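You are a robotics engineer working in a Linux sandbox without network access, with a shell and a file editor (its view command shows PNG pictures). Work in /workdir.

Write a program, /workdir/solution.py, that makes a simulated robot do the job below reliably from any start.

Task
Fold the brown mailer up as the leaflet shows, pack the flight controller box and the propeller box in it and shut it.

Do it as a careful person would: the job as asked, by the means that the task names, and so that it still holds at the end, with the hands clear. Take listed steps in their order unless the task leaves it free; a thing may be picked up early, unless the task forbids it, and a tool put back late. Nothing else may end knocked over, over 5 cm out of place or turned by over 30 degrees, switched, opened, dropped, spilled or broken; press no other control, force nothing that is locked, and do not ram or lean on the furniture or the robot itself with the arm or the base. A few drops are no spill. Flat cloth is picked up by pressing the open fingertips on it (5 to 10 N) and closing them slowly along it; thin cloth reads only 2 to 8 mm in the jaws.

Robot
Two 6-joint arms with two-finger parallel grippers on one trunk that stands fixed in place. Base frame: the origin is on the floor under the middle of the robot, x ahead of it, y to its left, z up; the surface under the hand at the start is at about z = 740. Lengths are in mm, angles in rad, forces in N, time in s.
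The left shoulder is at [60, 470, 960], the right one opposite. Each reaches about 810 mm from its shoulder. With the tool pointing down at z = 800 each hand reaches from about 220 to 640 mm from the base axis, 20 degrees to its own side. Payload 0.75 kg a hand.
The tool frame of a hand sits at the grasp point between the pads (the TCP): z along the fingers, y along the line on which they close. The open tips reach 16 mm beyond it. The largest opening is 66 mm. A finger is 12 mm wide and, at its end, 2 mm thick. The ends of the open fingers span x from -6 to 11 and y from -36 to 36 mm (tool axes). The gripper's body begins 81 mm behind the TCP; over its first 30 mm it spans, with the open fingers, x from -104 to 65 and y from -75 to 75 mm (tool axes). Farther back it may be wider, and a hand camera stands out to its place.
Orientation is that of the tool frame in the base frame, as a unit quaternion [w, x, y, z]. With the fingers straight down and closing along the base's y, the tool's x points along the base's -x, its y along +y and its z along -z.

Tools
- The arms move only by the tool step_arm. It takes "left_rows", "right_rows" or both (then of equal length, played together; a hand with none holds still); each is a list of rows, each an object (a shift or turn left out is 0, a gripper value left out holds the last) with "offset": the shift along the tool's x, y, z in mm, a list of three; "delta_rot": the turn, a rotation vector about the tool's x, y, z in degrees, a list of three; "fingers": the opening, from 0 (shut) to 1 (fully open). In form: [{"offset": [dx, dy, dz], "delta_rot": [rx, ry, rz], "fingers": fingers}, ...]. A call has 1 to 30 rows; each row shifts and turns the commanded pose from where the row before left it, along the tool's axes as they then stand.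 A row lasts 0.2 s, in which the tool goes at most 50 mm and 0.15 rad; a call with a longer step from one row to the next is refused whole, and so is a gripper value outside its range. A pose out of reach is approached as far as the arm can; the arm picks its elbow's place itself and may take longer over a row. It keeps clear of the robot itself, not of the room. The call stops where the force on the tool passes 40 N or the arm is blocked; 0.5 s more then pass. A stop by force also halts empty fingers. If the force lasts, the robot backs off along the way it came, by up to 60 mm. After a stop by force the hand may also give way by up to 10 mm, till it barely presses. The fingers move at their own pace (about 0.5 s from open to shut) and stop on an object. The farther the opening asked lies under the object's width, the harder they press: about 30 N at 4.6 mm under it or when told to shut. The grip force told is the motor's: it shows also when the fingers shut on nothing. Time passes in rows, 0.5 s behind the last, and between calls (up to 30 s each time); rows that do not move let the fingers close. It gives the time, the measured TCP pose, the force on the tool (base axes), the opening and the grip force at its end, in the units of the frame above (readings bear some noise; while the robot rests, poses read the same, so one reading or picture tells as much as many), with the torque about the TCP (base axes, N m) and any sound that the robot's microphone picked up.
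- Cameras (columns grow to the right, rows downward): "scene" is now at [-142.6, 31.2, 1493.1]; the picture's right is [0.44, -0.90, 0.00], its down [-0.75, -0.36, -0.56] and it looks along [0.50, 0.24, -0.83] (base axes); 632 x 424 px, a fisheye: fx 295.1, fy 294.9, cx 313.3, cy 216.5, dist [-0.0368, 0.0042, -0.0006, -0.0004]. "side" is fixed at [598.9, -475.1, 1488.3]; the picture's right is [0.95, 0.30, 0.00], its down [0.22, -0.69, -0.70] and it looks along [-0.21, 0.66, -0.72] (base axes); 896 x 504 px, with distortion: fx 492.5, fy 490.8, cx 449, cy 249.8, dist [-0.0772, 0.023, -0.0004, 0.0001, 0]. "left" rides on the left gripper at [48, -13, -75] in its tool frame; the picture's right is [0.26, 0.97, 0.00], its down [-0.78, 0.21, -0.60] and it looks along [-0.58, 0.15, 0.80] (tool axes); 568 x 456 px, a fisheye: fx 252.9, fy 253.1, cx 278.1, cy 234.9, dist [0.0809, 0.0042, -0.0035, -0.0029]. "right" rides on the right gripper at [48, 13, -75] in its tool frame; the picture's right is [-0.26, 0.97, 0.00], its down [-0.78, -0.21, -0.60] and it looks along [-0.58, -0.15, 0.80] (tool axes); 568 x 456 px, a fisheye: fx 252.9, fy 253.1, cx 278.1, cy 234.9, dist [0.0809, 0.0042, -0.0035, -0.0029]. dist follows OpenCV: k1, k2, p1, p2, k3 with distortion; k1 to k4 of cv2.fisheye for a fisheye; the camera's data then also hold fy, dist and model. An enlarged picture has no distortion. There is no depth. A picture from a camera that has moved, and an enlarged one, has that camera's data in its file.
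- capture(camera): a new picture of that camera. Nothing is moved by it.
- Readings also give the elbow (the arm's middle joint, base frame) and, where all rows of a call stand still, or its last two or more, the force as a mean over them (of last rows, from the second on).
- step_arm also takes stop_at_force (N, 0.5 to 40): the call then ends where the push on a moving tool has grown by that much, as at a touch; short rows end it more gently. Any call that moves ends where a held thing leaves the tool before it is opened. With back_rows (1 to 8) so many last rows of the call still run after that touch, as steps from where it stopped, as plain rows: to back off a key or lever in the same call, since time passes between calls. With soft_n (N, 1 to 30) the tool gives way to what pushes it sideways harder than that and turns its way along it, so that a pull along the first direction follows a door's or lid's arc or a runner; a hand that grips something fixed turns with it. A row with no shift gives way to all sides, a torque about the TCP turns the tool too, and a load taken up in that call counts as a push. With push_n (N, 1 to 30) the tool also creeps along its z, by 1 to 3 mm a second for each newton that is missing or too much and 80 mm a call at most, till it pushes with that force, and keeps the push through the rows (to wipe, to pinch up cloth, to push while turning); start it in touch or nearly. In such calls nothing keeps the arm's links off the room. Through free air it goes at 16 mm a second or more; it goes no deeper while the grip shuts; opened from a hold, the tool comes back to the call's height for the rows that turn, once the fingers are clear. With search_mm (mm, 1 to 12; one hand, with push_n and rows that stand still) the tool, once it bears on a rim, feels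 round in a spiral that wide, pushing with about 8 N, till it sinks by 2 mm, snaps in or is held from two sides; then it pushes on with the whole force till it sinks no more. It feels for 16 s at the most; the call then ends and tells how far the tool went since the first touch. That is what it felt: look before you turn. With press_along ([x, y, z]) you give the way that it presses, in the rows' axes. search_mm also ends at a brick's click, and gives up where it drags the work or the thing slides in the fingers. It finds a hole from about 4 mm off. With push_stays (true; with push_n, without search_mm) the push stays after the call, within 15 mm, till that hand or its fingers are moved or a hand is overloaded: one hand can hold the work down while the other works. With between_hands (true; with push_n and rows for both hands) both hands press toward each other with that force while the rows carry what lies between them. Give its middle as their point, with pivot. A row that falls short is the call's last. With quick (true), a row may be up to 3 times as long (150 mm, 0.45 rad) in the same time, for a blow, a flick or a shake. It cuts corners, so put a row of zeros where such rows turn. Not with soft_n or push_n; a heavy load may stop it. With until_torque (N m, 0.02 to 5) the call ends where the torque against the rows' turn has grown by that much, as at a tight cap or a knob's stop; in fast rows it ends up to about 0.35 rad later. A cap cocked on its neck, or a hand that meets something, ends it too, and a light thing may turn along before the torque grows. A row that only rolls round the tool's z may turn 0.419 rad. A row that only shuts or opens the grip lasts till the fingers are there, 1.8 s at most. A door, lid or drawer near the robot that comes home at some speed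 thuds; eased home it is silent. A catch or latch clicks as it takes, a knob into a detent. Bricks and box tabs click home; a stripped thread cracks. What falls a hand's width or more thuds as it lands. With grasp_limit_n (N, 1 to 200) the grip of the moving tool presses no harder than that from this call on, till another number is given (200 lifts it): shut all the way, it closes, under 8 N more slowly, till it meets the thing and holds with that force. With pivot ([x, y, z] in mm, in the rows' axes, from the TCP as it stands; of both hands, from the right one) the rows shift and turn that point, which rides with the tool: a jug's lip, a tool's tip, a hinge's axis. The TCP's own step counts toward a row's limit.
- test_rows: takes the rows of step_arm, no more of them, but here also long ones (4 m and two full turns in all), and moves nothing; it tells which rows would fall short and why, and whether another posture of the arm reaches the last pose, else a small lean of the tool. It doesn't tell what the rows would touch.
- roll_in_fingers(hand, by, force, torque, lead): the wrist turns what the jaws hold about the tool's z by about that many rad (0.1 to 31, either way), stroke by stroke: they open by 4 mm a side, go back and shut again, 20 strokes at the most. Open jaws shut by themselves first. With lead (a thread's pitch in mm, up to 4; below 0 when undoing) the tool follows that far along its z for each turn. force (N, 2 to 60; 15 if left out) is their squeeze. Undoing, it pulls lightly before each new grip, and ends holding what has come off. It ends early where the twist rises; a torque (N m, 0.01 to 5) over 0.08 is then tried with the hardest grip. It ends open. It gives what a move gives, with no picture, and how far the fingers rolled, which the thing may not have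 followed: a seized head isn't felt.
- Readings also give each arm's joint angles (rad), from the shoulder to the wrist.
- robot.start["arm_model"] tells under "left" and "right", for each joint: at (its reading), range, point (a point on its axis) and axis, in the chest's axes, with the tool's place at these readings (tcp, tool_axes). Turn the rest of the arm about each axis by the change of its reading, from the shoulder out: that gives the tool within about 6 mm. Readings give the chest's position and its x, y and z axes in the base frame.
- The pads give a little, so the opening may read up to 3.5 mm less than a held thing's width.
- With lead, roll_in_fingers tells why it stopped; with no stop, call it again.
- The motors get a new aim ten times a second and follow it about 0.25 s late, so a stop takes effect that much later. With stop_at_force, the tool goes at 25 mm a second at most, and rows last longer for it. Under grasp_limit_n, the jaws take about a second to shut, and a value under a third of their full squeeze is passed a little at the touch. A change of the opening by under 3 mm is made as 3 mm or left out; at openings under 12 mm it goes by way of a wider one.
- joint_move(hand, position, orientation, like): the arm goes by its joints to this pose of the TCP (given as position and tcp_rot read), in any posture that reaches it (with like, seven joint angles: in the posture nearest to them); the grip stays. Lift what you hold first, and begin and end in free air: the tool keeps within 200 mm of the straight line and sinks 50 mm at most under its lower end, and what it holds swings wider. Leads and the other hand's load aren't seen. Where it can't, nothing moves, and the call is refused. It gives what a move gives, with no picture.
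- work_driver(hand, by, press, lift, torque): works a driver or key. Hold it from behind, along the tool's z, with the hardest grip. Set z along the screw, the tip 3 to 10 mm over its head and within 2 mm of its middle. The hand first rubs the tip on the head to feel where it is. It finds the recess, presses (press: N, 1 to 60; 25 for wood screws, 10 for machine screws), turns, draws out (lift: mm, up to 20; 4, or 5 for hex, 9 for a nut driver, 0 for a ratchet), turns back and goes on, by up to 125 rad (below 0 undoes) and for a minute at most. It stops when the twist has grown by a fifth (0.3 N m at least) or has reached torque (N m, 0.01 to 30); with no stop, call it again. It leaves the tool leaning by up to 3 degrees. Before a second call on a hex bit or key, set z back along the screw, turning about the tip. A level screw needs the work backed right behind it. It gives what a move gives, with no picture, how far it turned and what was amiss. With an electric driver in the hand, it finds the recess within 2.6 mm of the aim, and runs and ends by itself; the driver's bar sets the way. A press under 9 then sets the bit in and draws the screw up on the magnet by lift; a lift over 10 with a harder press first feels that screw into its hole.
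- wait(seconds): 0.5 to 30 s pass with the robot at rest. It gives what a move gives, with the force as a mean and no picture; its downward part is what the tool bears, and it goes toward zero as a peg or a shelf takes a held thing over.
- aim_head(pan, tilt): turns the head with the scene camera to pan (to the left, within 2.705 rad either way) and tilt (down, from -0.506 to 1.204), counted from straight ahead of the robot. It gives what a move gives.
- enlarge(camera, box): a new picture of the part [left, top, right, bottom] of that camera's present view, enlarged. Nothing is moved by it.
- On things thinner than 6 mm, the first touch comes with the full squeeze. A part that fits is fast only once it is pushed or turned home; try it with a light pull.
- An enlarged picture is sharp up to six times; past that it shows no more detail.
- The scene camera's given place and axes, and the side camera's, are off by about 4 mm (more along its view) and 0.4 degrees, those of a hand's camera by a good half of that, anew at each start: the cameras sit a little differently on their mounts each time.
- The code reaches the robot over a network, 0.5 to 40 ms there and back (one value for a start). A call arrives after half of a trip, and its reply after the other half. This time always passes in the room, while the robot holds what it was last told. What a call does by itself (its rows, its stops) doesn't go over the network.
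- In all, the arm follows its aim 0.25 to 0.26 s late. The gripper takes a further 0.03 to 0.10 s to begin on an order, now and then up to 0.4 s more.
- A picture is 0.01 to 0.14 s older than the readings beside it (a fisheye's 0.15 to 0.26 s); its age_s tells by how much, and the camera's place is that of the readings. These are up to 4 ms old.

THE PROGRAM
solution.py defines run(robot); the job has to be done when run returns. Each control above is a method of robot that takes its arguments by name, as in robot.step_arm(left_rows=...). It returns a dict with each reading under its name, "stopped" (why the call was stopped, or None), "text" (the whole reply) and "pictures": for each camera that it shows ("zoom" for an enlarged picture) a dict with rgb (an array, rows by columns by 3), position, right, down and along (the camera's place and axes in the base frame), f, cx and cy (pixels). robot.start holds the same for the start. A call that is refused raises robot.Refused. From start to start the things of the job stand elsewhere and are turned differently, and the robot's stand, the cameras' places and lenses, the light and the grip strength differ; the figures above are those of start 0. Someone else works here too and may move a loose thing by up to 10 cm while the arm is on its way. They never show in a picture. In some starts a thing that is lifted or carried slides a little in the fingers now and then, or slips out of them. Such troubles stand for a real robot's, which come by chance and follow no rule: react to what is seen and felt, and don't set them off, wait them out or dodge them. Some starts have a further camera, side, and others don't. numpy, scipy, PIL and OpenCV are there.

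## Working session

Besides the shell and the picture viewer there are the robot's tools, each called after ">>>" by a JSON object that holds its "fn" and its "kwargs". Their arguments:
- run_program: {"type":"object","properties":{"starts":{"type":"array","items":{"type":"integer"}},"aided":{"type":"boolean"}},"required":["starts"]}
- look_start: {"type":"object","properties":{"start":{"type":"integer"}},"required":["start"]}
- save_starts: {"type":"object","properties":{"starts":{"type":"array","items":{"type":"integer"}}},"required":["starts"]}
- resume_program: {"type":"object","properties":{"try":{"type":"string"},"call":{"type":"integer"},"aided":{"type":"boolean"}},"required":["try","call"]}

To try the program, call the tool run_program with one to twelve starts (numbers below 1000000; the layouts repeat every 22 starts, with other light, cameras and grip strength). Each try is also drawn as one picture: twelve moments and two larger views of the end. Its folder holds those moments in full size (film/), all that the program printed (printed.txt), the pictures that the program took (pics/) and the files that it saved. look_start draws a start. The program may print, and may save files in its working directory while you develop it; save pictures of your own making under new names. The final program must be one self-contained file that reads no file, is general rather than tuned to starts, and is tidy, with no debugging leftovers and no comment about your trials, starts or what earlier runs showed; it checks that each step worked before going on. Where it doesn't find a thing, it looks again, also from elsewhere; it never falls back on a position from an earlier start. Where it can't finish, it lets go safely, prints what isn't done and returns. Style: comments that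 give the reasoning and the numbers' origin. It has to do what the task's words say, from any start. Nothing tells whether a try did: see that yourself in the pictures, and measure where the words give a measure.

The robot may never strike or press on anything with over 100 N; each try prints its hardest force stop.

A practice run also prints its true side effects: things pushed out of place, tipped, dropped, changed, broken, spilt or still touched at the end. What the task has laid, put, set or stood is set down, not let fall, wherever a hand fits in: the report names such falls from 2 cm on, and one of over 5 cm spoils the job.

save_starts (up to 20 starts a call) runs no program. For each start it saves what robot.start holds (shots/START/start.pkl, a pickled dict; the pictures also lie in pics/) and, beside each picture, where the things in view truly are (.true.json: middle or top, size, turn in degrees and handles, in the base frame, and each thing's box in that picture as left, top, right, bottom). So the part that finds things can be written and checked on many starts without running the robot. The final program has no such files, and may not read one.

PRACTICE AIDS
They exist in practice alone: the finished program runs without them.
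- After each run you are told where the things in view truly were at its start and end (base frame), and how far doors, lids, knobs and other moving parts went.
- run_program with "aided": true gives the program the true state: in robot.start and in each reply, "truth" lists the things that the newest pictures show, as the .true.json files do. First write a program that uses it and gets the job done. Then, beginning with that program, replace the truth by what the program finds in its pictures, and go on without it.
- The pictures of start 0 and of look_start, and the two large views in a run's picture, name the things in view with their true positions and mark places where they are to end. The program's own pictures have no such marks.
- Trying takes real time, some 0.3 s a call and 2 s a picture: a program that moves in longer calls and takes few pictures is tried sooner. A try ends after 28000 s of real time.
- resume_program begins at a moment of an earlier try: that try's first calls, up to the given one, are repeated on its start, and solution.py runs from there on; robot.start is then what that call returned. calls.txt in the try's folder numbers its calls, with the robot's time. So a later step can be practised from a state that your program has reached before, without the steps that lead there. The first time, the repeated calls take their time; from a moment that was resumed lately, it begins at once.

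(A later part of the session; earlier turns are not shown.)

```bash
cd /workdir; cat src/f_pack.py src/g_lid.py
```

```text
GRIP_HEIGHT = 6.0                           # fingertips above a box's underside
LOW, HIGH = 38, 88                          # fingertips while a box passes over the table, and over the tray's wall
PACKING_LEAN = 14                           # toward the front, which keeps the hand's camera off the lid
# The hand as blocks (corner, opposite corner) in tool axes from the fingertips: rail, motor and two cameras.
BULK = np.array([[(-24, -76, -115), (14, 76, -90)], [(-42, -30, -230), (30, 30, -115)],
                 [(-118, -21, -156), (-40, 21, -112)], [(36, -27, -112), (65, 27, -85)]], float)
TRUNK_X = 200                               # the robot keeps a low hand at least this far ahead of its middle


class Packer(Folder):
    """Moves the two boxes: out of the blank's way at first, and into the tray later."""

    def __init__(self, hands, eyes):
        super().__init__(hands, eyes)
        # Parked (x, y, heading), a box is clear of the blank at HOME and of the hands that fold it. The
        # berths in the tray leave room for a finger between the boxes and for the wings beside them.
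        self.boxes = {self.right: Box("flight controller box", 68, 52, 2, (567, -125, 0), (28, 2)),
                      self.left: Box("propeller box", 92, 40, 1, (400, 505, 56), (33, 3))}

    def in_tray(self, place):
        return self.mailer.angles["left outer"] > 45 and np.all(np.abs(self.mailer.local(place)[:2]) < (SIDE_X, WALL_Y))

    def holds(self, arm):
        """The pads give, so the opening reads a little less than the box's width."""
        return abs(self.hands.gap(arm) - self.boxes[arm].size[1] + 1) < 3.5 and self.hands.grip(arm) > 4

    def glance(self, arm, place, reach):
        """Look for this hand's box near a place with the hand's own camera."""
        self.hands.wait(0.6)
        view = self.eyes.hand_view(arm)
        keep(view.picture["rgb"])
        return self.boxes[arm].find(view, place, (reach, reach))

    def seek(self, arm):
        """Find this hand's box: with the head camera on its half of the table, else with the hand's."""
        box, middle = self.boxes[arm], HOME.origin + vec(70, -220 * arm.side, 0)
        self.go_away(*self.arms)
        if box.find(self.eyes.head_view(middle, 340), middle, (220, 310)):
            return
        for place, below in (((170, -40, 190), (20, 0, 0)), ((250, 100, 150), (250, 130, 0)), ((380, 0, 150), (380, 20, 0))):
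            self.go(arm, [self.at(arm, place, (-60, PACKING_LEAN, 120), OPEN, frame=HOME)], free=True)
            if self.glance(arm, self.at(arm, below, (0, 0, 0), frame=HOME).place, 170):
                return self.go_away(arm)
        raise Trouble(f"the {box.name} is not seen")

    def room_for(self, arm, place, axes, gap):
        """Whether the hand can come straight down on this place without touching the card or the robot."""
        card = np.vstack([RIMS[name][0] @ rotation.T + shift for name, (rotation, shift) in self.mailer.panel_frames().items()])
        card = card[card[:, 2] > TABLE + 8]
        fingers = [[(-7 - d / 2.7, -gap / 2 - 3 - d / 2.4, -d), (6 + d / 3.7, gap / 2 + 3 + d / 2.4, 10 - d)] for d in range(10, 70, 10)]
        blocks = np.vstack([BULK + np.array([[-4], [4]]), fingers])
        for height in range(0, 120, 10):
            seen = ((card - place - height * Z) @ axes)[:, None]
            if arm.joints_for(place + height * Z, axes, 0.05) is None or np.any(np.all((seen > blocks[:, 0]) & (seen < blocks[:, 1]), axis=2)):
                return False
        return place[0] + np.minimum(BULK[:, 0] * axes[0], BULK[:, 1] * axes[0]).sum(axis=1).min() > TRUNK_X - 15

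    def pick(self, arm, leans):
        """Take the box by its long sides. The hand leans along it, so that the pads lie flat. Returns the lean."""
        box = self.boxes[arm]
        inside = self.in_tray(box.place)
        gap = box.size[1] + 12 if inside else OPEN

        def pose(height, gap=gap):
            return Pose(vec(*box.place[:2], TABLE + CARD * inside + height), attitude(end + 180, lean, end), gap)

        for _ in range(4):                  # until the box lies still under the hand
            ways = [(lean, end) for lean in leans for end in box.heading + vec(0, 180)
                    if self.room_for(arm, box.place + GRIP_HEIGHT * Z, attitude(end + 180, lean, end), gap)]
            if not ways:
                raise Snag(f"there is no room to grasp the {box.name}")
            lean, end = max(ways, key=lambda way: (way[0] == ways[0][0], cos(way[1] - box.parking[2])))
            place = box.place
            if inside:
                self.come(arm, (-90, PACKING_LEAN, 90), gap, (170, -15, 115))
            self.go(arm, [pose(115), pose(80)], free=True)
            if not self.glance(arm, place, 40):
                self.draw_back()
                self.seek(arm)
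            elif np.linalg.norm(box.place - place) < 12 and abs(sin(box.heading - end)) < 0.2:
                end += wrap(2 * (box.heading - end)) / 2
                break
        else:
            raise Snag(f"the {box.name} is not where it was seen")
        self.go(arm, [pose(80), pose(28)], 16, free=True)
        self.hands.move({arm: [pose(GRIP_HEIGHT)]}, 7)
        trace("pick", self.hands.where(arm)[0] - box.place, lean, end)
        if self.hands.where(arm)[0][2] > pose(GRIP_HEIGHT + 7).place[2]:
            raise Snag(f"a finger has come down on top of the {box.name}")
        self.hands.move({arm: [pose(GRIP_HEIGHT, 0)] * 6}, grasp_limit_n=20)
        self.carry(arm, [pose(HIGH if inside else LOW, 0)], 10)
        return lean

    def carry(self, arm, path, step):
        if self.holds(arm):
            self.hands.move({arm: path}, step, trim=[arm], again=0)
        trace("carry", self.hands.gap(arm), self.hands.grip(arm))
        if not self.holds(arm):
            raise Snag(f"the {self.boxes[arm].name} is not in the fingers")

    def set_down(self, arm, place, axes):
        """Lower the box until it bears on this place, let go of it and lift the hand."""
        gap = self.boxes[arm].size[1] + 8
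        self.carry(arm, [Pose(place + (GRIP_HEIGHT + 18) * Z, axes, 0)], 10)
        self.go(arm, [Pose(place + GRIP_HEIGHT * Z, axes, 0, -2 * Z)], 4)
        trace("down", self.hands.where(arm)[0] - place, self.hands.gap(arm))
        if self.hands.where(arm)[0][2] > place[2] + GRIP_HEIGHT + 12:
            raise Snag(f"the {self.boxes[arm].name} does not go down")
        self.hands.move({arm: [Pose(place + GRIP_HEIGHT * Z, axes, gap)] * 4}, grasp_limit_n=200)
        self.go(arm, [Pose(place + height * Z, axes, gap) for height in (30, 85)], 10, free=True)

    def take_to_parking(self, arm, lean):
        x, y, heading = self.boxes[arm].parking
        card = np.vstack(list(self.mailer.corners().values()))
        spots = [vec(x, y - arm.side * out, TABLE) for out in range(0, 30, 5)]
        place = next((spot for spot in spots if np.linalg.norm(card - spot, axis=1).min() > 50), spots[-1])
        axes = attitude(heading + 180, abs(lean), heading + 180 * (lean < 0))
        if self.tip(arm)[2] > LOW + 20:
            self.carry(arm, [self.at(arm, spot, self.stance_now(arm)) for spot in ((170, -10, HIGH), (235, 0, LOW))], 16)
        if self.mailer.angles["back"] > 20 and self.tip(arm)[0] < 230:      # round the standing lid's wing
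            self.carry(arm, [self.at(arm, (240, self.tip(arm)[1], LOW), self.stance_now(arm))], 16)
        self.carry(arm, [Pose(place + LOW * Z, axes, 0)], 20)
        self.set_down(arm, place, axes)

    def parked(self, arm):
        box = self.boxes[arm]
        return np.linalg.norm(box.place[:2] - box.parking[:2]) < 30 and abs(sin(box.heading - box.parking[2])) < 0.3

    def stowed(self, arm):
        """Whether the box lies in the tray where it is clear of the wing and the flap."""
        box, turned = self.boxes[arm], self.boxes[arm].heading - self.mailer.heading - 90
        x, y, _ = self.mailer.local(box.place) * vec(arm.side, 1, 1)
        return abs(x - box.berth[0]) < 12 and abs(sin(turned)) < 0.22 and -52 < y - box.size[0] / 2 < 59 - box.size[0]

    def take_to_tray(self, arm):
        box, stance = self.boxes[arm], (-90, PACKING_LEAN, 90)
        x, y = box.berth
        if self.tip(arm)[2] < LOW + 20:
            self.carry(arm, [self.at(arm, place, stance) for place in (
                (240, max(40, self.tip(arm)[1] - 80), LOW), (235, 30, LOW), (170, -10, LOW + 10), (155, -10, HIGH))], 20)
        self.carry(arm, [self.at(arm, place, stance) for place in ((x, -8, HIGH), (x, y, HIGH))], 20)
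        # The box may have slid along between the fingers, and the long one has only 7 mm to spare at each end.
        self.hands.wait(0.6)
        middle = self.hands.where(arm)[0] - GRIP_HEIGHT * Z
        share, place, _ = box.match(self.eyes.hand_view(arm), middle, vec(16, 16), 1, self.mailer.heading + vec(-90, 90))
        trace("in hand", share, self.mailer.axes.T @ (place - middle))
        y -= (place - middle) @ self.mailer.axes[:, 1] * (share > 0.5)
        berth = self.at(arm, (x, y, CARD), stance)
        self.carry(arm, [self.at(arm, (x, y, HIGH), stance)], 10)
        self.set_down(arm, berth.place, berth.axes)
        seen = self.glance(arm, berth.place, 30)
        trace("in tray", self.mailer.local(box.place), box.heading - self.mailer.heading)
        self.leave(arm, (x, -10, 95), (170, -15, 100))
        return seen and self.stowed(arm)

    def move_box(self, arm, into_tray=False):
        """Bring this hand's box to its parking place, or by way of that into the tray."""
        box, lean = self.boxes[arm], PACKING_LEAN
        for attempt in range(7):
            trace("--", box.name, into_tray, attempt)
            self.seek(arm)
            if self.parked(arm) and not into_tray:
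                return
            try:
                self.look()
                if into_tray:
                    self.align()
                straight = into_tray and (self.parked(arm) or self.in_tray(box.place) and attempt % 2)
                lean = self.pick(arm, (PACKING_LEAN,) if straight else (PACKING_LEAN, -14, 25, -25, 35))
                if not straight:
                    self.take_to_parking(arm, lean)
                elif self.take_to_tray(arm):
                    return
            except Snag as snag:
                print(f"moving the {box.name}: {snag}")
                trace("SNAG", snag)
                check("snag")
                self.put_back(arm, lean)
                self.draw_back()
        raise Trouble(f"the {box.name} could not be moved")

    def put_back(self, arm, lean):
        """A box that is still in the fingers after a snag is set down at its parking place."""
        for _ in range(3):
            if self.holds(arm):
                here, axes = self.hands.where(arm)
                try:
                    self.carry(arm, [Pose(vec(*here[:2], TABLE + (HIGH if self.tip(arm)[0] < 150 else LOW)), axes, 0)], 10)
                    self.take_to_parking(arm, lean)
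                except Snag as snag:
                    print(f"putting the {self.boxes[arm].name} back: {snag}")

    def make_room(self):
        """The flight controller box lies where the blank has to go, the other where the left hand has to."""
        self.move_box(self.right)
        self.look()
        self.align()
        for arm in self.arms:
            self.move_box(arm)

    def pack_both(self):
        for arm in self.boxes:
            self.move_box(arm, into_tray=True)


HINGE, LID = vec(0, WALL_Y, HEIGHT + CARD / 2), FLAP_Y - LID_Y      # the lid's crease on the tray, and its length
ALOFT = (235, 40, 200)                      # here a level hand can turn without sweeping the table
IN_TRAY, INTO_TRAY = (-84, 19, 92), ((170, -50, 100), (30, -50, 90), (30, -34, 66))


def slope(degrees):
    """The direction of a panel that is tipped forward from the upright by this angle."""
    return vec(0, -sin(degrees), cos(degrees))


class Closer(Packer):
    """Folds the lid's flap and wings and tucks them in."""

    def come_aloft(self, arm, path):
        """Raise the hand beside the mailer, turn it there and bring it in along the path."""
        self.go(arm, [self.at(arm, ALOFT, self.stance_now(arm), self.hands.gap(arm)),
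                      Pose(self.at(arm, ALOFT, (0, 0, 0)).place, path[0].axes, path[0].gap), *path], 28, free=True)

    @property
    def lid(self):
        """How far the lid is tipped forward from the upright."""
        return self.mailer.angles["lid"] + self.mailer.angles["back"] - 90

    def hold_tray(self, arm):
        """Press on the box on this side. The hand comes in along the front wall, clear of the folded flap."""
        x = self.boxes[arm].berth[0]
        self.come(arm, IN_TRAY, 0, *INTO_TRAY, (x, -8, 31))
        self.hold(arm, x, -8, IN_TRAY, newtons=15, level=CARD + 18)

    def free_tray(self, arm):
        self.leave(arm, self.tip(arm) + 2 * Z, self.tip(arm) + 10 * Z, *INTO_TRAY[::-1])

    def fold_flap(self, arm):
        """Pinch the flap from the side and twist it over. The hand points a little toward the lid, so that
        its body passes the wing, which is still flat."""
        lid, start = self.lid, self.mailer.angles["flap"]

        def pose(flap, gap=0, back=0):
            along = slope(lid + flap)
            z, y = -cos(20) * X - sin(20) * along, -slope(lid + flap + 90)
            place = HINGE + LID * slope(lid) + 42 * along + 55 * X - back * z
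            return self.at(arm, place, np.array([np.cross(y, z), y, z]).T, gap)

        self.come_aloft(arm, [pose(start, 44, back) for back in (150, 50)])
        self.go(arm, [pose(start, 44)], 12, free=True)
        self.hands.move({arm: [pose(start)] * 6}, grasp_limit_n=30)
        check("pinched")
        self.go(arm, [pose(flap) for flap in np.linspace(start, 135, 15)], 10)
        check("135")
        self.hands.wait(8)
        self.go(arm, [pose(flap) for flap in np.linspace(135, 70, 7)], 10)
        self.go(arm, [pose(70, 36)] * 4 + [pose(70, 36, back) for back in (50, 150)], 16, free=True)
        check("flap")

    def fold_wing(self, arm):
        """The front finger takes the wing round, and the other goes behind the lid, so that the two can
        squeeze the wing flat. The push makes the lid nod, so the finger goes in short steps and follows it."""
        wing, start = arm.name + " wing", self.lid
        slant = np.interp(start, (-30, 0), (-2, 15))    # the farther back the lid leans, the less reach is to spare

        def root(lid):
            return HINGE + 58 * slope(lid) + WING_X * X

        def pose(lid, angle, radius=None, gap=None, load=0):
            radius, ahead = radius or np.interp(angle, (50, 95, 135), (45, 41, 34)), slope(lid + 90)
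            along, inward = cos(angle) * X + sin(angle) * ahead, cos(angle) * ahead - sin(angle) * X
            axes = about(X, start) @ attitude(np.interp(angle, (20, 110), (slant, 0)), 68, 0)
            gap = max(30, radius * sin(angle) + np.interp(angle, (90, 130), (14, 6))) if gap is None else gap
            force = load * CREASE_MOMENT * 100 / radius * inward
            return self.at(arm, root(lid) + radius * along - 3 * inward, axes, gap, force, finger=1)

        angle = np.clip(self.mailer.angles[wing], 0, 80)
        self.come_aloft(arm, [pose(start, -8, 105), pose(start, -19, 70), pose(start, -25, 46)])
        self.go(arm, [pose(start, a) for a in np.linspace(-15, angle - 5, 4)], 10)
        for _ in range(12):
            self.go(arm, [pose(self.lid + 2, angle + on, load=1) for on in (0, 10, 20)], 8)
            self.eyes.look({"lid": self.mailer.angles["lid"] + 2, wing: angle + 15}, within=16)
            finger = self.tip(arm, 1) - root(self.lid)
            angle = np.degrees(np.arctan2(finger @ slope(self.lid + 90), finger[0])) + 4
            trace("wing", self.lid, angle, np.linalg.norm(finger))
            if angle > 85:
                break
        check("w90")
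        lid = max(start, self.lid - 7)      # from here on the push turns against the lid, which comes back
        self.go(arm, [pose(np.interp(a, (100, 130), (self.lid, lid)), a, load=a < 120) for a in range(100, 141, 10)], 8)
        check("w140")
        self.hands.move({arm: [pose(lid, 155, gap=20)] + [pose(lid, 172, gap=0)] * 6}, 6, grasp_limit_n=12)
        self.hands.wait(2)
        way_out = [(150, 34), (150, 34), (130, 34), (110, 34), (90, 34), (70, 34), (35, 70), (20, 120)]
        self.go(arm, [pose(lid, *spot) for spot in way_out], 12, free=True)
        check("wing")

    def fold_lid_parts_on(self, arm):
        holder = self.hands.other(arm)
        self.hold_tray(holder)
        if self.mailer.angles["flap"] < 50:
            self.fold_flap(arm)
            self.eyes.look({"lid": -17, "flap": 65})
        if self.mailer.angles[arm.name + " wing"] < 86:
            self.fold_wing(arm)
        self.leave(arm)
        self.free_tray(holder)

    def fold_lid_parts(self):
        for arm in self.arms:
            wing = arm.name + " wing"
            self.persist(f"folding the flap and the {wing}", lambda: self.fold_lid_parts_on(arm),
                         {"lid": -15, "flap": 65, wing: 95}, lambda angles: angles["flap"] >= 50 and angles[wing] >= 86, tries=4)

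    def tuck(self):
        """The left hand straddles the crease between lid and flap, so that its opening sets the flap's angle,
        and carries the lid round until the flap is inside the front wall. The right hand presses it home."""
        arm, helper, start = self.left, self.right, self.lid

        def pose(lid, flap, wider=0, back=0, down=0, x=30):
            apex = lid + flap / 2 + 90
            axes = about(X, apex - 180) @ attitude(0, np.interp(lid, (-32, -10, 55), (68, 48, 3)), 0)
            place = HINGE + LID * slope(lid) + 33 * sin(flap / 2) * slope(apex) + x * X - back * axes[:, 2]
            return self.at(arm, place, axes, min(OPEN, 66 * cos(flap / 2) + CARD + wider), -down * slope(lid))

        def on_lid(lid, lift=0, push=0, x=55):
            place = HINGE + 75 * slope(lid) - (CARD / 2 + lift) * slope(lid + 90) + x * X
            return self.at(helper, place, (12, 50, 0), 0, push * slope(lid + 90))

        flap = self.mailer.angles["flap"]
        self.come(helper, (12, 50, 0), 0)
        if start < 62:
            self.come_aloft(arm, [pose(start, flap, 20, 35, x=x) for x in (100, 30)])
            self.go(arm, [pose(start, flap, 20)], 12, free=True)
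            check("over")
            self.go(arm, [pose(start, a) for a in np.linspace(flap, 115, 6)] + [pose(start, 115, down=2)], 5)
            self.go(arm, [pose(a, 115, down=np.interp(a, (10, 40), (3, 0))) for a in np.linspace(start, max(start, 45), 10)], 7)
            check("45")
            self.go(arm, [pose(a, 118) for a in np.linspace(max(start, 45), 72, 6)], 5)
            check("70")
        lid = max(start, 68)
        self.go(helper, [on_lid(lid, 45, x=120), on_lid(lid, 16)], 16, free=True)
        self.go(helper, [on_lid(max(start, 70), push=3)], 4)
        if start < 62:
            self.go(arm, [pose(72, 118, 12)] * 4 + [pose(72, 118, 12, back) for back in (20, 50, 130)], 10, free=True)
            self.leave(arm)
        check("opened")
        self.go(helper, [on_lid(80, push=4), on_lid(90, push=8)], 4)
        self.hands.wait(10)                 # the crease settles
        self.go(helper, [on_lid(90, lift) for lift in (0, 10, 60)], 8, free=True)
        self.leave(helper)
        self.hands.wait(5)                  # a lid that the flap does not hold would rise in this time

    def measure_lid(self):
        """From above, a shut lid looks much like one that stands ajar. So a hand's camera looks along the crease."""
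        self.come(self.right, (0, 72, 0), OPEN, (235, 0, 100))
        self.hands.wait(0.6)
        view = self.eyes.hand_view(self.right)
        keep(view.picture["rgb"])
        D.save("side", view)
        self.mailer.angles["flap"] = 80
        for crease, angles in (("lid", np.arange(-30, 91, 3)), ("flap", np.arange(54, 91, 3))):
            self.mailer.angles[crease] = scan(self.mailer, view, crease, angles)
        trace("side view", self.mailer.angles["lid"], self.mailer.angles["flap"])
        self.go_away(*self.arms)

    def shut(self):
        for _ in range(3):
            self.attempt("shutting the lid", self.tuck, {"lid": 90, "flap": 88})
            self.measure_lid()
            check("end", side=True)
            if self.lid > 85:
                return
        raise Trouble("the lid does not stay shut")
```

```bash
cd /workdir; cat src/d_eyes.py src/d_find.py; cat dev/h.py; cat dev/feas.py
```

```text
# ---------------------------------------------------------------------------------------------
# Seeing. The mailer's outline is fitted to the edges in the pictures. While the blank lies flat it
# also serves as a target that calibrates the joints and the cameras' mounts.
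# ---------------------------------------------------------------------------------------------
# Spread of the unknowns: per arm six joint zeros and the camera's mount (shift, turn), then the
# head camera's mount. The joint zeros make up the "2 to 6 degrees" of the robot's description.
ARM_SPREAD = np.r_[0.03, 0.01, 0.01, 0.07, 0.03, 0.07, [2.5] * 3, [0.003] * 3]
SETUP_SPREAD = np.r_[ARM_SPREAD, ARM_SPREAD, [5.0] * 3, [0.007] * 3]
PICTURE_SPREAD = np.r_[[0.3] * 3, [0.001] * 3]          # what is left unexplained in a single picture


class View:
    """A picture with its lens, and the pose that its camera truly had."""

    def __init__(self, picture, arm=None, reading=None):
        self.picture, self.arm = picture, arm
        self.q = arm.read_joints(reading) if arm else None
        self.read_tool = arm.read_pose(reading) if arm else None
        self.rgb = gaussian_filter(picture["rgb"].astype(np.float32), (0.7, 0.7, 0))
        self.warmth = self.rgb[..., 0] - self.rgb[..., 2]      # the card is orange, the room grey
        self.light = self.rgb.mean(axis=2)
        self.columns = slice(24, 30) if arm is None else slice(0, 12) if arm.side < 0 else slice(12, 24)

    def locate(self, setup, slack=np.zeros(6)):
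        """Set the camera's pose; returns how it moves (shift, turn) with each unknown of the setup."""
        told = self.picture
        place, axes = np.array(told["position"]), np.array([told["right"], told["down"], told["along"]]).T
        own = setup[self.columns]
        if self.arm is None:
            place, axes, moves = place + own[:3], turn(own[3:]) @ axes, np.eye(6)
        else:
            read_tip, read_tool = self.read_tool
            tip, tool, jacobian, _ = self.arm.chain(self.q + own[:6])
            place = tip + tool @ (read_tool.T @ (place - read_tip) + own[6:9])
            axes = tool @ turn(own[9:]) @ read_tool.T @ axes
            jacobian[:3] += np.cross(jacobian[3:].T, place - tip).T
            moves = np.hstack([jacobian, np.kron(np.eye(2), tool)])
        self.place, self.axes = place + slack[:3], turn(slack[3:]) @ axes
        return moves

    def project(self, points):
        told = self.picture
        x, y, z = np.moveaxis((points - self.place) @ self.axes, -1, 0)
        if told.get("model") == "fisheye":
            radius = np.hypot(x, y) + 1e-9
            angle = np.arctan2(radius, z)
            scale = angle * np.polyval(np.r_[told["dist"][::-1], 1], angle ** 2) / radius
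        else:
            scale = 1 / np.maximum(z, 1e-3)
        return np.stack([told["cx"] + told["f"] * x * scale,
                         told["cy"] + told.get("fy", told["f"]) * y * scale], axis=-1)

    def shows(self, pixels, border=4):
        height, width = self.light.shape
        return np.all((pixels > border) & (pixels < vec(width, height) - 1 - border), axis=-1)

    @staticmethod
    def sample(image, pixels):
        return map_coordinates(image, [pixels[..., 1], pixels[..., 0]], order=1, mode="nearest")

    def from_above(self, corner, size, step):
        """The colours on a level plane as a map, rows along x and columns along y, from `corner` on."""
        cells = np.indices((int(size[0] / step), int(size[1] / step), 1))[..., 0]
        pixels = self.project(corner + step * np.moveaxis(cells, 0, -1))
        colours = np.dstack([self.sample(self.rgb[..., k], pixels) for k in range(3)])
        return colours * self.shows(pixels, 0)[..., None]


def inside(outline, points, margin=0.0):
    """Which points lie within the outline's convex hull, or up to `margin` outside it."""
    hull = cv2.convexHull(outline.astype(np.float32))[:, 0]
    sides = np.roll(hull, -1, axis=0) - hull
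    normals = np.c_[sides[:, 1], -sides[:, 0]] / np.linalg.norm(sides, axis=1)[:, None]
    return (points @ normals.T - np.sum(hull * normals, axis=1)).max(axis=-1) < margin


def rim_points(panel, spacing=5.0):
    """Points along a panel's outline on the flat blank, with the direction out of the panel at each."""
    points, normals = [], []
    corners = panel.outline
    sense = np.sign(cv2.contourArea(corners.astype(np.float32), oriented=True))
    for a, b in zip(corners, np.roll(corners, -1, axis=0)):
        count = int(np.linalg.norm(b - a) / spacing) if np.linalg.norm(b - a) > 8 else 0
        for share in (np.arange(count) + 0.5) / max(count, 1):
            points.append(vec(*(a + share * (b - a)), CARD / 2))
            normals.append(sense * np.cross(unit(vec(*(b - a), 0)), Z))
    return np.array(points), np.array(normals)


RIMS = {name: rim_points(panel) for name, panel in PANELS.items()}


def depth_of_card(frames, eye, points):
    """For the ray from the eye through each point: at what multiple of that way it first meets card."""
    nearest = np.full(len(points), np.inf)
    for name, (rotation, shift) in frames.items():
        start, rays = (eye - shift) @ rotation, (points - eye) @ rotation
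        share = (CARD / 2 - start[2]) / (rays[:, 2] + 1e-12)
        hit = (share > 0) & inside(PANELS[name].outline, start[:2] + share[:, None] * rays[:, :2], 0.3)
        nearest = np.where(hit, np.minimum(nearest, share), nearest)
    return nearest


class Edges:
    """The parts of the mailer's outline that a view should show, and where the picture has them."""

    def __init__(self, mailer, view, names=PANELS):
        frames = mailer.panel_frames()
        owner, points, outward, across = [], [], [], []
        for name in names:
            rotation, shift = frames[name]
            owner += [name] * len(RIMS[name][0])
            points.append(RIMS[name][0] @ rotation.T + shift)
            outward.append(RIMS[name][1] @ rotation.T)
            across.append(np.tile(rotation[:, 2], (len(points[-1]), 1)))
        points, outward, across = map(np.vstack, (points, outward, across))
        # Of the two corners of a card's edge, the one that lies farther out is its silhouette.
        sight = points - view.place
        distance = np.linalg.norm(sight, axis=1)
        out = np.cross(np.cross(outward, across), sight)
        out *= (np.sign(np.sum(out * outward, axis=1)) / np.linalg.norm(out, axis=1))[:, None]
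        points = points + across * np.sign(np.sum(out * across, axis=1))[:, None] * CARD / 2
        # An edge shows if what lies just beyond it is the room, or other card well behind it.
        beyond = (depth_of_card(frames, view.place, points + 2.5 * out) - 1) * distance
        hidden = (depth_of_card(frames, view.place, points - 1.0 * out) - 1) * distance < -12
        pixels = view.project(points)
        keep = (beyond > 12) & ~hidden & view.shows(pixels)
        self.view, self.owner = view, np.array(owner)[keep]
        self.points, self.pixels, self.on_card = points[keep], pixels[keep], np.isfinite(beyond[keep])
        along = view.project(self.points + np.cross(outward, across)[keep]) - self.pixels
        normals = np.c_[along[:, 1], -along[:, 0]] / np.linalg.norm(along, axis=1)[:, None]
        outwards = np.sum(normals * (view.project(self.points + out[keep]) - self.pixels), axis=1)
        self.normals, self.scale = normals * np.sign(outwards)[:, None], np.abs(outwards)   # px per mm

    def contrast(self, reach):
        """Edge strength across each edge point, every half pixel up to `reach` pixels either way, and
        whether the robot, which is nearly black, is in the way there."""
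        steps = np.arange(-reach - 3, reach + 3.01, 0.5)
        probes = self.pixels[:, None] + steps[None, :, None] * self.normals[:, None]
        warmth, light = View.sample(self.view.warmth, probes), View.sample(self.view.light, probes)
        strength = warmth[:, 4:-8] - warmth[:, 8:-4]
        strength[self.on_card] = 1.5 * np.abs(light[:, 4:-8] - light[:, 8:-4])[self.on_card]
        dark = np.minimum(light[:, 12:], light[:, :-12]) < 45
        return steps[6:-6], strength * ~dark, dark

    def search(self, reach_mm):
        """The offset in pixels of the best edge near each point, and whether there is one."""
        reach = np.clip(reach_mm * self.scale, 2.5, 40)
        steps, strength, _ = self.contrast(int(np.ceil(reach.max(initial=3))))
        nearness = np.maximum(0, 1 - 0.35 * (steps / reach[:, None]) ** 2) * (np.abs(steps) <= reach[:, None])
        rows, best = np.arange(len(reach)), np.clip(np.argmax(strength * nearness, axis=1), 1, len(steps) - 2)
        before, peak, after = (strength[rows, best + k] for k in (-1, 0, 1))
        fine = np.clip((before - after) / np.minimum(before - 2 * peak + after, -1e-6), -2, 2) / 4
        return steps[best] + fine, (peak > 9) & (peak >= before) & (peak >= after)


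def fit(mailer, views, setup, setup_weight, spread, reaches):
    """Least-squares fit of the mailer, and of the setup if its weight (inverse covariance) is given, to
    the edges in the views. spread is how far off each of x, y, heading and the creases may be at first.
    Returns the mailer, the setup, its new weight and the share of the outline that was found."""
    start = np.r_[setup, mailer.origin[:2], mailer.heading, [mailer.angles[c] for c in CREASES],
                  np.zeros(6 * len(views))]
    first_slack = len(start) - 6 * len(views)
    prior = np.diag(np.r_[np.full(30, 1e-7), spread, np.tile(PICTURE_SPREAD, len(views))] ** -2.0)
    if setup_weight is not None:
        prior[:30, :30] = setup_weight
    state = start.copy()
    for reach in reaches:
        mailer = Mailer(*state[30:33], dict(zip(CREASES, state[33:first_slack])))
        frames, blocks, offsets, widths, tally = mailer.panel_frames(), [], [], [], []
        for k, view in enumerate(views):
            slack = slice(first_slack + 6 * k, first_slack + 6 * k + 6)
            moves = view.locate(state[:30], state[slack])
            edges = Edges(mailer, view)
            offset, found = edges.search(reach)
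            # pull: how the edge moves across itself in the picture as its point moves in space
            pull = np.stack([np.sum((view.project(edges.points + 0.1 * axis) - edges.pixels) * edges.normals, axis=1)
                             for axis in (X, Y, Z)], axis=1) / 0.1
            block = np.zeros((len(pull), len(state)))
            block[:, slack] = -np.hstack([pull, np.cross(edges.points - view.place, pull)])
            block[:, view.columns] = block[:, slack] @ moves
            block[:, 30:32] = pull[:, :2]
            block[:, 32] = np.radians(np.cross(edges.points - mailer.origin, pull)[:, 2])
            for column, crease in enumerate(CREASES, 33):
                rotation, shift = frames[crease]
                lever = edges.points - (rotation @ PANELS[crease].pivot + shift)
                swing = np.radians(np.cross(lever, pull) @ (rotation @ PANELS[crease].axis))
                block[:, column] = swing * np.isin(edges.owner, CARRIED[crease])
            blocks.append(block[found])
            offsets.append(offset[found])
            widths.append(np.maximum(0.6, reach * edges.scale[found] / 5))
            clear = ~edges.contrast(1)[2].any(axis=1) & ~edges.on_card
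            tally.append((found & (np.abs(offset) < 1 + edges.scale))[clear])
        block, offset, width = np.vstack(blocks), np.concatenate(offsets), np.concatenate(widths)
        change = np.zeros(len(state))
        for _ in range(6):                  # Cauchy weights keep false edges from pulling
            weight = 1 / (width ** 2 + (offset - block @ change) ** 2) / 2
            normal = prior + (block.T * weight) @ block
            change = np.linalg.solve(normal, prior @ (start - state) + block.T @ (weight * offset))
        state = state + change
    mailer = Mailer(*state[30:33], dict(zip(CREASES, state[33:first_slack])))
    tally = np.concatenate(tally)
    return mailer, state[:30], np.linalg.inv(np.linalg.inv(normal)[:30, :30]), tally.sum() / (len(tally) + 10)


MAP_CORNER, MAP_SIZE, MAP_STEP = vec(-150, -450, TABLE + CARD), (1150, 1250), 4.0


def warmth_map(view):
    """How orange the table looks from above, whatever the brightness, and where it is in sight."""
    colours = view.from_above(MAP_CORNER, MAP_SIZE, MAP_STEP)
    return (colours[..., 0] - colours[..., 2]) / (colours.sum(axis=2) + 30), colours.mean(axis=2) > 45


def spot(mailer, view, shades, headings):
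    """A first guess at the mailer's place: where its silhouette best covers what is card-coloured."""
    (warmth, seen), (grey, orange), half = warmth_map(view), shades, 80
    card = (np.clip(2 * (warmth - grey) / (orange - grey) - 1, -1, 1) * seen).astype(np.float32)
    best = (-np.inf, None)
    for heading in headings:
        shape = np.zeros((2 * half + 1, 2 * half + 1), np.uint8)
        for corners in Mailer(*mailer.origin[:2], heading, mailer.angles).corners().values():
            rays = corners - view.place
            cells = (view.place + rays * (MAP_CORNER[2] - view.place[2]) / rays[:, 2:] - mailer.origin) / MAP_STEP + half
            cv2.fillPoly(shape, [np.round(cells[:, 1::-1]).astype(np.int32)], 1)
        pattern = 2.0 * shape - cv2.dilate(shape, np.ones((13, 13)))
        score = cv2.matchTemplate(card, pattern.astype(np.float32), cv2.TM_CCORR)
        if score.max() > best[0]:
            cell = np.array(np.unravel_index(score.argmax(), score.shape))
            best = score.max(), Mailer(*(MAP_CORNER[:2] + MAP_STEP * (cell + half)), heading, mailer.angles)
    return best[1]


def scan(mailer, view, crease, angles):
    """Of these angles of one crease, the one at which the picture best shows the edges that go with it."""
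    scores = []
    for angle in angles:
        edges = Edges(Mailer(*mailer.origin[:2], mailer.heading, mailer.angles | {crease: angle}), view)
        _, strength, dark = edges.contrast(2)
        scores.append(np.sum((np.minimum(strength.max(axis=1), 30) - 12) * ~dark.any(axis=1)))
    return angles[int(np.argmax(scores))]


class Eyes:
    """Takes pictures and keeps the calibration and the estimate of the mailer up to date."""

    def __init__(self, hands):
        self.hands, self.robot = hands, hands.robot
        self.setup, self.weight = np.zeros(30), np.diag(SETUP_SPREAD ** -2.0)
        self.mailer = self.shades = None
        self.fixed = set()                  # the creases that can no longer move
        # The head stays turned this way, so that its camera's error stays the same.
        self.robot.aim_head(pan=0.2, tilt=0.95)
        hands.wait(1)
        self.wide = View(self.robot.capture(camera="scene")["pictures"]["scene"])

    def head_view(self, place, half):
        """An enlarged picture that reaches `half` mm to each side of a place."""
        self.wide.locate(self.setup)
        middle = self.wide.project(place)
        reach = half * self.wide.picture["f"] / np.linalg.norm(place - self.wide.place)
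< truncated lines 263-338 >
... self.parking, self.berth = parking, berth
        self.place, self.heading = None, 0.0    # the middle of its underside, and where its length points

    def faces(self, place, heading, eye, strip):
        """The faces that are seen from the eye, less this share of the top, as corners in the base frame."""
        ring = np.array([(-1, -1, 0), (1, -1, 0), (1, 1, 0), (-1, 1, 0)]) / 2
        faces = [np.maximum(ring, (-1, strip - 0.5, 0)) + Z]
        faces += [np.array([a, b, b + Z, a + Z]) for a, b in zip(ring, np.roll(ring, -1, axis=0))]
        faces = [place + face * self.size @ about(Z, heading).T for face in faces]
        return [f for f in faces if np.cross(f[1] - f[0], f[2] - f[1]) @ (eye - f[0]) > 0]

    def match(self, view, middle, reach, step, headings):
        """The pose within `reach` of `middle` that best covers what has the box's colour, with the share
        of the box that is seen there. Colour in a band around it counts against it, and a light strip for
        it. What the robot hides, or the card from the head camera, is left out."""
        half = int(75 / step)
        corner = middle + vec(*(-reach - half * step), self.size[2])
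        colours = view.from_above(corner, 2 * (reach + half * step) + step, step)
        own, others = colours[..., self.channel], np.delete(colours, self.channel, axis=2).mean(axis=2)
        tinted = ((own - others) / (own + others + 20) > 0.17).astype(np.uint8)
        tinted = cv2.morphologyEx(tinted, cv2.MORPH_CLOSE, np.ones((int(11 / step) | 1,) * 2))    # the lettering
        hidden = (colours.max(axis=2) < 50) | (view.arm is None) & (colours[..., 0] > 1.6 * colours[..., 2])
        hidden = hidden.astype(np.uint8)
        for patch in cv2.findContours(tinted, cv2.RETR_EXTERNAL, cv2.CHAIN_APPROX_SIMPLE)[0]:
            cv2.fillConvexPoly(hidden, cv2.convexHull(patch), 1)        # glare bites pieces out of a patch
        cover, light = np.where(tinted, 1, hidden - 1.0), np.log(colours.min(axis=2) + 40)

        def silhouette(heading, strip):
            shape = np.zeros((2 * half + 1,) * 2, np.uint8)
            for face in self.faces(middle, heading, view.place, strip):
                rays = face - view.place
                cells = (view.place + rays * (corner[2] - view.place[2]) / rays[:, 2:] - middle) / step + half
                cv2.fillConvexPoly(shape, np.round(16 * cells[:, 1::-1]).astype(np.int32), 1, shift=4)
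            return shape

        def under(image, pattern):
            return cv2.matchTemplate(image.astype(np.float32), pattern.astype(np.float32), cv2.TM_CCORR)

        best = (-np.inf, 0, middle, 0)
        for heading in headings:
            whole, coloured = silhouette(heading, 0), silhouette(heading, 0.31)
            around, strip = cv2.dilate(whole, np.ones((int(24 / step) | 1,) * 2)), whole - coloured
            lighter = under(light, strip / strip.sum() - (around - whole) / (around - whole).sum())
            for shape, bonus in ((coloured, 0.3 * np.minimum(lighter, 0.6)), (whole, 0)):   # or lying on its face
                share = (under(cover, shape) - under(tinted, around - shape)) / shape.sum()
                cell = np.unravel_index(np.argmax(share + bonus), share.shape)
                if (share + bonus)[cell] > best[0]:
                    best = (share + bonus)[cell], share[cell], middle + vec(*(step * np.array(cell) - reach), 0), heading
        return best[1:]

    def find(self, view, middle, reach):
        """Look for the box in a view, first roughly and then finely. Returns whether it was seen."""
        _, place, _ = self.match(view, middle, vec(*reach), 4, range(0, 360, 15))
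        _, place, heading = self.match(view, place, vec(24, 24), 2, range(0, 360, 6))
        share, place, heading = self.match(view, place, vec(5, 5), 1, heading + np.arange(-6, 7))
        trace("box", self.name[:4], share, place, heading)
        if share > 0.5:
            self.place, self.heading = place, heading
        return share > 0.5

# ---- dev harness ----
import threading, os, pickle, time, traceback, builtins
np.set_printoptions(precision=1, suppress=True, linewidth=200)
def trace(*a):
    with open('log.txt','a') as f: builtins.print(*[round(float(x),2) if isinstance(x,(float,np.floating)) else x for x in a],file=f)
SHORT={'front wall':'front','back wall':'back','outer wall':'outer','wall top':'top','inner wall':'inner','lid wing':'wing','tuck flap':'flap','lid flap':'flap'}
def ab(n): return ''.join(w[0] for w in n.split()).upper() if ' ' in n else n
class Proxy:
    def __init__(s,r,n): s.r=r;s.n=n;s.start=r.start;s.Refused=r.Refused;s.things=[];s.t=0
    def __getattr__(s,name):
        f=getattr(s.r,name)
        def call(**k):
            s.n+=1;r=f(**k);t=r.get('truth');s.t=r.get('time_s',s.t)
            if t and r.get('pictures'): s.things=t['things'] if isinstance(t,dict) else t
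            if r.get('stopped'): trace('  STOP call',s.n,r['stopped'])
            if name=='step_arm' and any(w in r.get('text','') for w in('short','reach','meet','could not')): trace('  SHORT call',s.n,[l[:300] for l in r['text'].split('\n') if any(w in l for w in('short','reach','meet','could not'))])
            if 'click' in r.get('text','') or 'thud' in r.get('text',''): trace('  SOUND call',s.n,[l for l in r['text'].split('\n') if 'click' in l or 'thud' in l])
            return r
        return call
    def truth(s):
        ang={};M=None;other={}
        for x in s.things:
            n=x['name']
            if n=='brown mailer': M=x
            elif 'now' in x and n.startswith('brown'):
                n=n[13:]
                for a,b in SHORT.items(): n=n.replace(a,b)
                ang[n]=x['now']
            elif n.endswith(' box'): other[n]=x
        return M,ang,other
class Dev:
    def __init__(s,robot,watch,state=None):
        global check,D
        t=threading.Timer(watch,lambda:os._exit(3));t.daemon=True;t.start();D=s;s.k=0;s.t0=time.time()
        st=pickle.load(open(state,'rb')) if state else None
        s.r=Proxy(robot,st['n'] if st else 0);check=s.check;s.side='side' in robot.start.get('pictures',{}) or bool(st and st['side'])
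        s.H=Hands.__new__(Hands)
        if st:
            s.H.robot,s.H.reading,s.H.clicks=s.r,st['reading'],0
            for h in('left','right'):
                a=Arm.__new__(Arm);a.__dict__.update(st[h]);setattr(s.H,h,a)
            s.E=Eyes.__new__(Eyes);s.E.__dict__.update(st['eyes']);s.E.hands,s.E.robot=s.H,s.r;s.E.mailer=Mailer(*st['mailer']);s.E.wide=View(st['wide'])
            if 'shades' not in st['eyes']:
                s.E.wide.locate(s.E.setup);w,k=(im[95:190,60:250] for im in warmth_map(s.E.wide));s.E.shades=np.percentile(w[k],[25,93]);s.E.mailer.angles=dict.fromkeys(CREASES,0.)
        else:
            s.H=Hands(s.r);s.E=Eyes(s.H)
        if st: s.E.mailer.angles={c:a if abs(a)>2.5 or c in('lid',) and st['mailer'][3]['back']>5 else 0. for c,a in s.E.mailer.angles.items()}
        s.F=WORKER(s.H,s.E)
        if st:
            s.E.__dict__.setdefault('fixed',set());s.F.locked=[getattr(s.H,n) for n in st.get('locked',[])];s.F.short=st.get('short',0.)
    def save(s,tag,v):
        m=s.E.mailer;pickle.dump(dict(pic=v.picture,place=v.place,axes=v.axes,q=v.q,read_tool=v.read_tool,arm=v.arm and v.arm.name,setup=s.E.setup,shades=s.E.shades,est=(*m.origin[:2],m.heading,dict(m.angles)),fixed=s.E.fixed,truth=s.r.truth()),open(f'{tag}{s.r.n:04d}.pkl','wb'))
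    def stage(s,name):
        m=s.E.mailer
        pickle.dump(dict(n=s.r.n,reading=s.H.reading,left=s.H.left.__dict__,right=s.H.right.__dict__,side=s.side,locked=[a.name for a in s.F.locked],short=s.F.short,wide=s.E.wide.picture,mailer=(*m.origin[:2],m.heading,m.angles),
            eyes={k:v for k,v in s.E.__dict__.items() if k not in('hands','robot','mailer','wide')}),open(f'st_{name}.pkl','wb'))
        trace(f'== stage {name} call {s.r.n} t{s.r.t:.0f} real {time.time()-s.t0:.0f}')
    def check(s,tag,half=190,z=40,side=False):
        v=s.E.head_view(s.E.mailer.origin+s.E.mailer.axes@vec(0,20,z),half);M,ang,other=s.r.truth();ims=[v.picture['rgb']]
        if side and s.side:
            if not hasattr(s,'sv'): s.sv=s.r.capture(camera='side')['pictures']['side']
            w=View(s.sv);w.locate(np.zeros(30));p=s.E.mailer.origin+z*Z;c=w.project(p);k=half*s.sv['f']/np.linalg.norm(p-w.place)
            ims.append(s.r.enlarge(camera='side',box=[int(x) for x in np.r_[np.clip(c-k,0,[896,504]),np.clip(c+k,0,[896,504])]])['pictures']['zoom']['rgb'])
            M2,a2,o2=s.r.truth();M=M or M2;ang=a2|ang;other=o2|other
        for im in ims:
            im=cv2.resize(np.ascontiguousarray(im[...,::-1]),(420,420),interpolation=cv2.INTER_AREA);cv2.putText(im,tag,(4,16),0,.55,(0,255,255),1,cv2.LINE_AA);cv2.imwrite(f'chk{s.k:03d}.png',im);s.k+=1
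        pickle.dump(dict(pic=v.picture,setup=s.E.setup,shades=s.E.shades,fixed=s.E.fixed,est=(*s.E.mailer.origin[:2],s.E.mailer.heading,s.E.mailer.angles),M=M,ang=ang,other=other,tag=tag,reading={k:x for k,x in s.H.reading.items() if k!='truth'}),open(f'obs{s.r.n:04d}.pkl','wb'))
        s.ang=ang;s.M=M
        trace(f'[{tag}]',M and f"M{M['centre']} y{M['yaw']} t{M['tilt']}",' '.join(f'{ab(n)}={ang[n]:.0f}' for n in CREASES if abs(ang.get(n,0))>1.5 and not(n[-3:] in('ear','ter','top','ner') and abs(ang[n]-(81 if n[-1]=='p' else 99 if n[-3:]=='ner' else 90))<1.6)),s.tips())
    def told(s):
        M,ang,other=s.r.truth()
        return f"\n      true M{M['centre'][:2]} {M['yaw']} "+' '.join(f'{ab(n)}={ang[n]:.0f}' for n in CREASES if abs(ang.get(n,0))>2.5) if M else ''
    def tips(s):
        out=''
        for a in s.F.arms:
            p=s.F.tip(a);want=s.E.mailer.local(a.true_pose(a.q)[0])*vec(a.side,1,1)
            if p[0]<300: out+=f" | {a.name[0]} {p.round(0)} e{(p-want).round(0)} F{(s.E.mailer.axes.T@np.array(s.H.reading[a.name+'_contact_force'])*vec(a.side,1,1)).round(0)} g{s.H.gap(a):.0f}"
        return out.replace('.','').replace('  ',' ')
    def do(s,*steps):
        try:
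            for f in steps:
                (getattr(s.F,f) if isinstance(f,str) else f)();s.stage(f if isinstance(f,str) else f.__name__)
        except Exception:
            trace(traceback.format_exc(limit=-4));s.check('ERR')

def probe(arm,*poses):
    rows=[];p0,r0=arm.command
    for P in poses:
        q=arm.joints_for(P.place,P.axes)
        if q is None: return 'no IK'
        p,r=arm.chain(q)[:2];rows.append({'offset':(r0.T@(p-TIP*r[:,2]-p0+TIP*r0[:,2])).tolist(),'delta_rot':np.degrees(rotvec_of(r0.T@r)).tolist()});p0,r0=p,r
    return D.r.r.test_rows(**{arm.name+'_rows':rows})['text']

def angle(name):
    v=D.E.head_view(D.E.mailer.origin+D.E.mailer.axes@(PANELS[name].pivot*1.3+vec(0,PANELS[name].outline[:,1].mean(),0)),60);return D.r.truth()[1].get(name)

def keep(rgb):
    cv2.imwrite(f'chk{D.k:03d}.png',cv2.resize(np.ascontiguousarray(rgb[...,::-1]),(420,420),interpolation=cv2.INTER_AREA));D.k+=1
"""reach margins of every step as the mailer's pose varies"""
from ts import S,np,types
import sys,pickle,traceback
S.trace=S.check=S.keep=lambda *a,**k:None;S.D=types.SimpleNamespace(stage=lambda n:0)
st=pickle.load(open('/workdir/shots/0/start.pkl','rb'))
class H(S.Hands):
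    def __init__(s):
        s.reading=st;s.clicks=0;s.left,s.right=S.Arm('left',st),S.Arm('right',st);s.rec=[];s.now={};s.g={}
    def where(s,a): return s.now[a]
    def gap(s,a): return s.g.get(a,66)
    def grip(s,a): return 10
    def wait(s,t): pass
    def move(s,paths,*a,**k):
        fr=[f for f in traceback.extract_stack()[:-1] if '/src/' in f.filename]
        tag=' '.join(f'{f.name}:{f.lineno}' for f in fr if f.name not in('go','<lambda>','persist'))
        for arm,path in paths.items():
            for i,p in enumerate(path):
                if 'go_away' not in tag: s.rec.append((arm,p.place,p.axes,tag+f'#{i}'))
                s.now[arm]=(p.place,p.axes);q=arm.solve(p.place,p.axes);arm.force=p.force
                if q is not None: arm.q=q
                if p.gap is not None: s.g[arm]=p.gap
        s.clicks+=2
def record(step,ang,pose=(372,84,-90)):
    h=H();E=types.SimpleNamespace(mailer=S.Mailer(*pose,ang),hand_view=lambda a:None,fix=lambda a:0,see=lambda *a:0)
    def look(ex=None,view=None,within=180): E.mailer.angles|={k:v for k,v in (ex or {}).items() if k!='lid' or within<100}
    E.look=look;F=[c for c in S.__dict__.values() if isinstance(c,type) and issubclass(c,S.Worker)][-1](h,E);F.go_away(*F.arms)
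    step(F);m=S.Mailer(*pose)
    return [(a,m.local(p),m.axes.T@r,t) for a,p,r,t in h.rec]
def margins(rec,pose):
    m=S.Mailer(*pose);best={'joint':(9,''),'body':(999,''),'reach':(999,'')}
    for a,p,r,t in rec:
        p,r=m.origin+m.axes@p,m.axes@r;w=p-S.HAND*r[:,2];q=a.solve(p,r)
        if q is None: j=(-1,a.name[0]+' far')
        else:
            d=np.minimum(q-S.JOINT_RANGE[:,0],S.JOINT_RANGE[:,1]-q);j=(d.min(),f'{a.name[0]}{d.argmin()}')
        low=p[0]+np.minimum(S.BULK[:,0]*r[0],S.BULK[:,1]*r[0]).sum(axis=1).min()
        b=min(w[0]-212+max(0,w[2]-950),low-190+max(0,p[2]-800))
        for k,v in(('joint',(j[0],j[1]+' '+t)),('body',(b,a.name[0]+' '+t))):
            if v[0]<best[k][0]: best[k]=v
    return best
walls={'back':85,'front':88,'lid':-25,'left wing':18}
ears=walls|{f'{s} {e} ear':92 for s in('left','right') for e in('front','back')}
def tray(lid,**k): return ears|{f'{s} {p}':a for s in('left','right') for p,a in(('outer',90),('top',80),('inner',100))}|{'back':90,'lid':lid}|k
STEPS={'lift':(lambda F:F.lift_back_wall(),{}),'back':(lambda F:F.fold_wall(S.BACK,57),{'back':42}),'back2':(lambda F:F.fold_wall(S.BACK,61),{'back':82}),'front':(lambda F:F.fold_wall(S.FRONT,53),{'back':85,'lid':-25}),
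 'earsL':(lambda F:F.fold_ears_on(F.left),walls),'earsR':(lambda F:F.fold_ears_on(F.right),walls|{'front':74,'back':70}),
 'rollL':(lambda F:F.roll_side(F.left),ears),'rollR':(lambda F:F.roll_side(F.right),ears)}
for lid in(-36,-17,5):
    STEPS[f'lidL{lid}']=(lambda F:F.fold_lid_parts_on(F.left),tray(lid))
    STEPS[f'lidR{lid}']=(lambda F:F.fold_lid_parts_on(F.right),tray(lid,flap=70))
    STEPS[f'tuck{lid}']=(lambda F:F.tuck(),tray(lid,flap=70))
if __name__=='__main__':
  for name in [n for n in STEPS if not sys.argv[1:] or any(n.startswith(a) for a in sys.argv[1:])]:
    rec=record(*STEPS[name]);rec=[r for i,r in enumerate(rec) if i==0 or np.abs(r[1]-rec[i-1][1]).max()+100*np.abs(r[2]-rec[i-1][2]).max()>.5]
    print('==',name,len(rec));seen={}
    for x in(358,372,385):
        print(f'x{x}',end=' ')
        for y in(72,84,96):
            for h in(-96,-90,-84):
                b=margins(rec,(x,y,h));print(f'{b["joint"][0]*100:3.0f}/{b["body"][0]:3.0f}',end=' ')
                if b['joint'][0]<.04: seen[b['joint'][1]]=seen.get(b['joint'][1],0)+1
                if b['body'][0]<-15: seen['B'+b['body'][1]]=seen.get('B'+b['body'][1],0)+1
            print('|',end='')
        print()
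    for k,v in seen.items(): print('    ',v,k)
```

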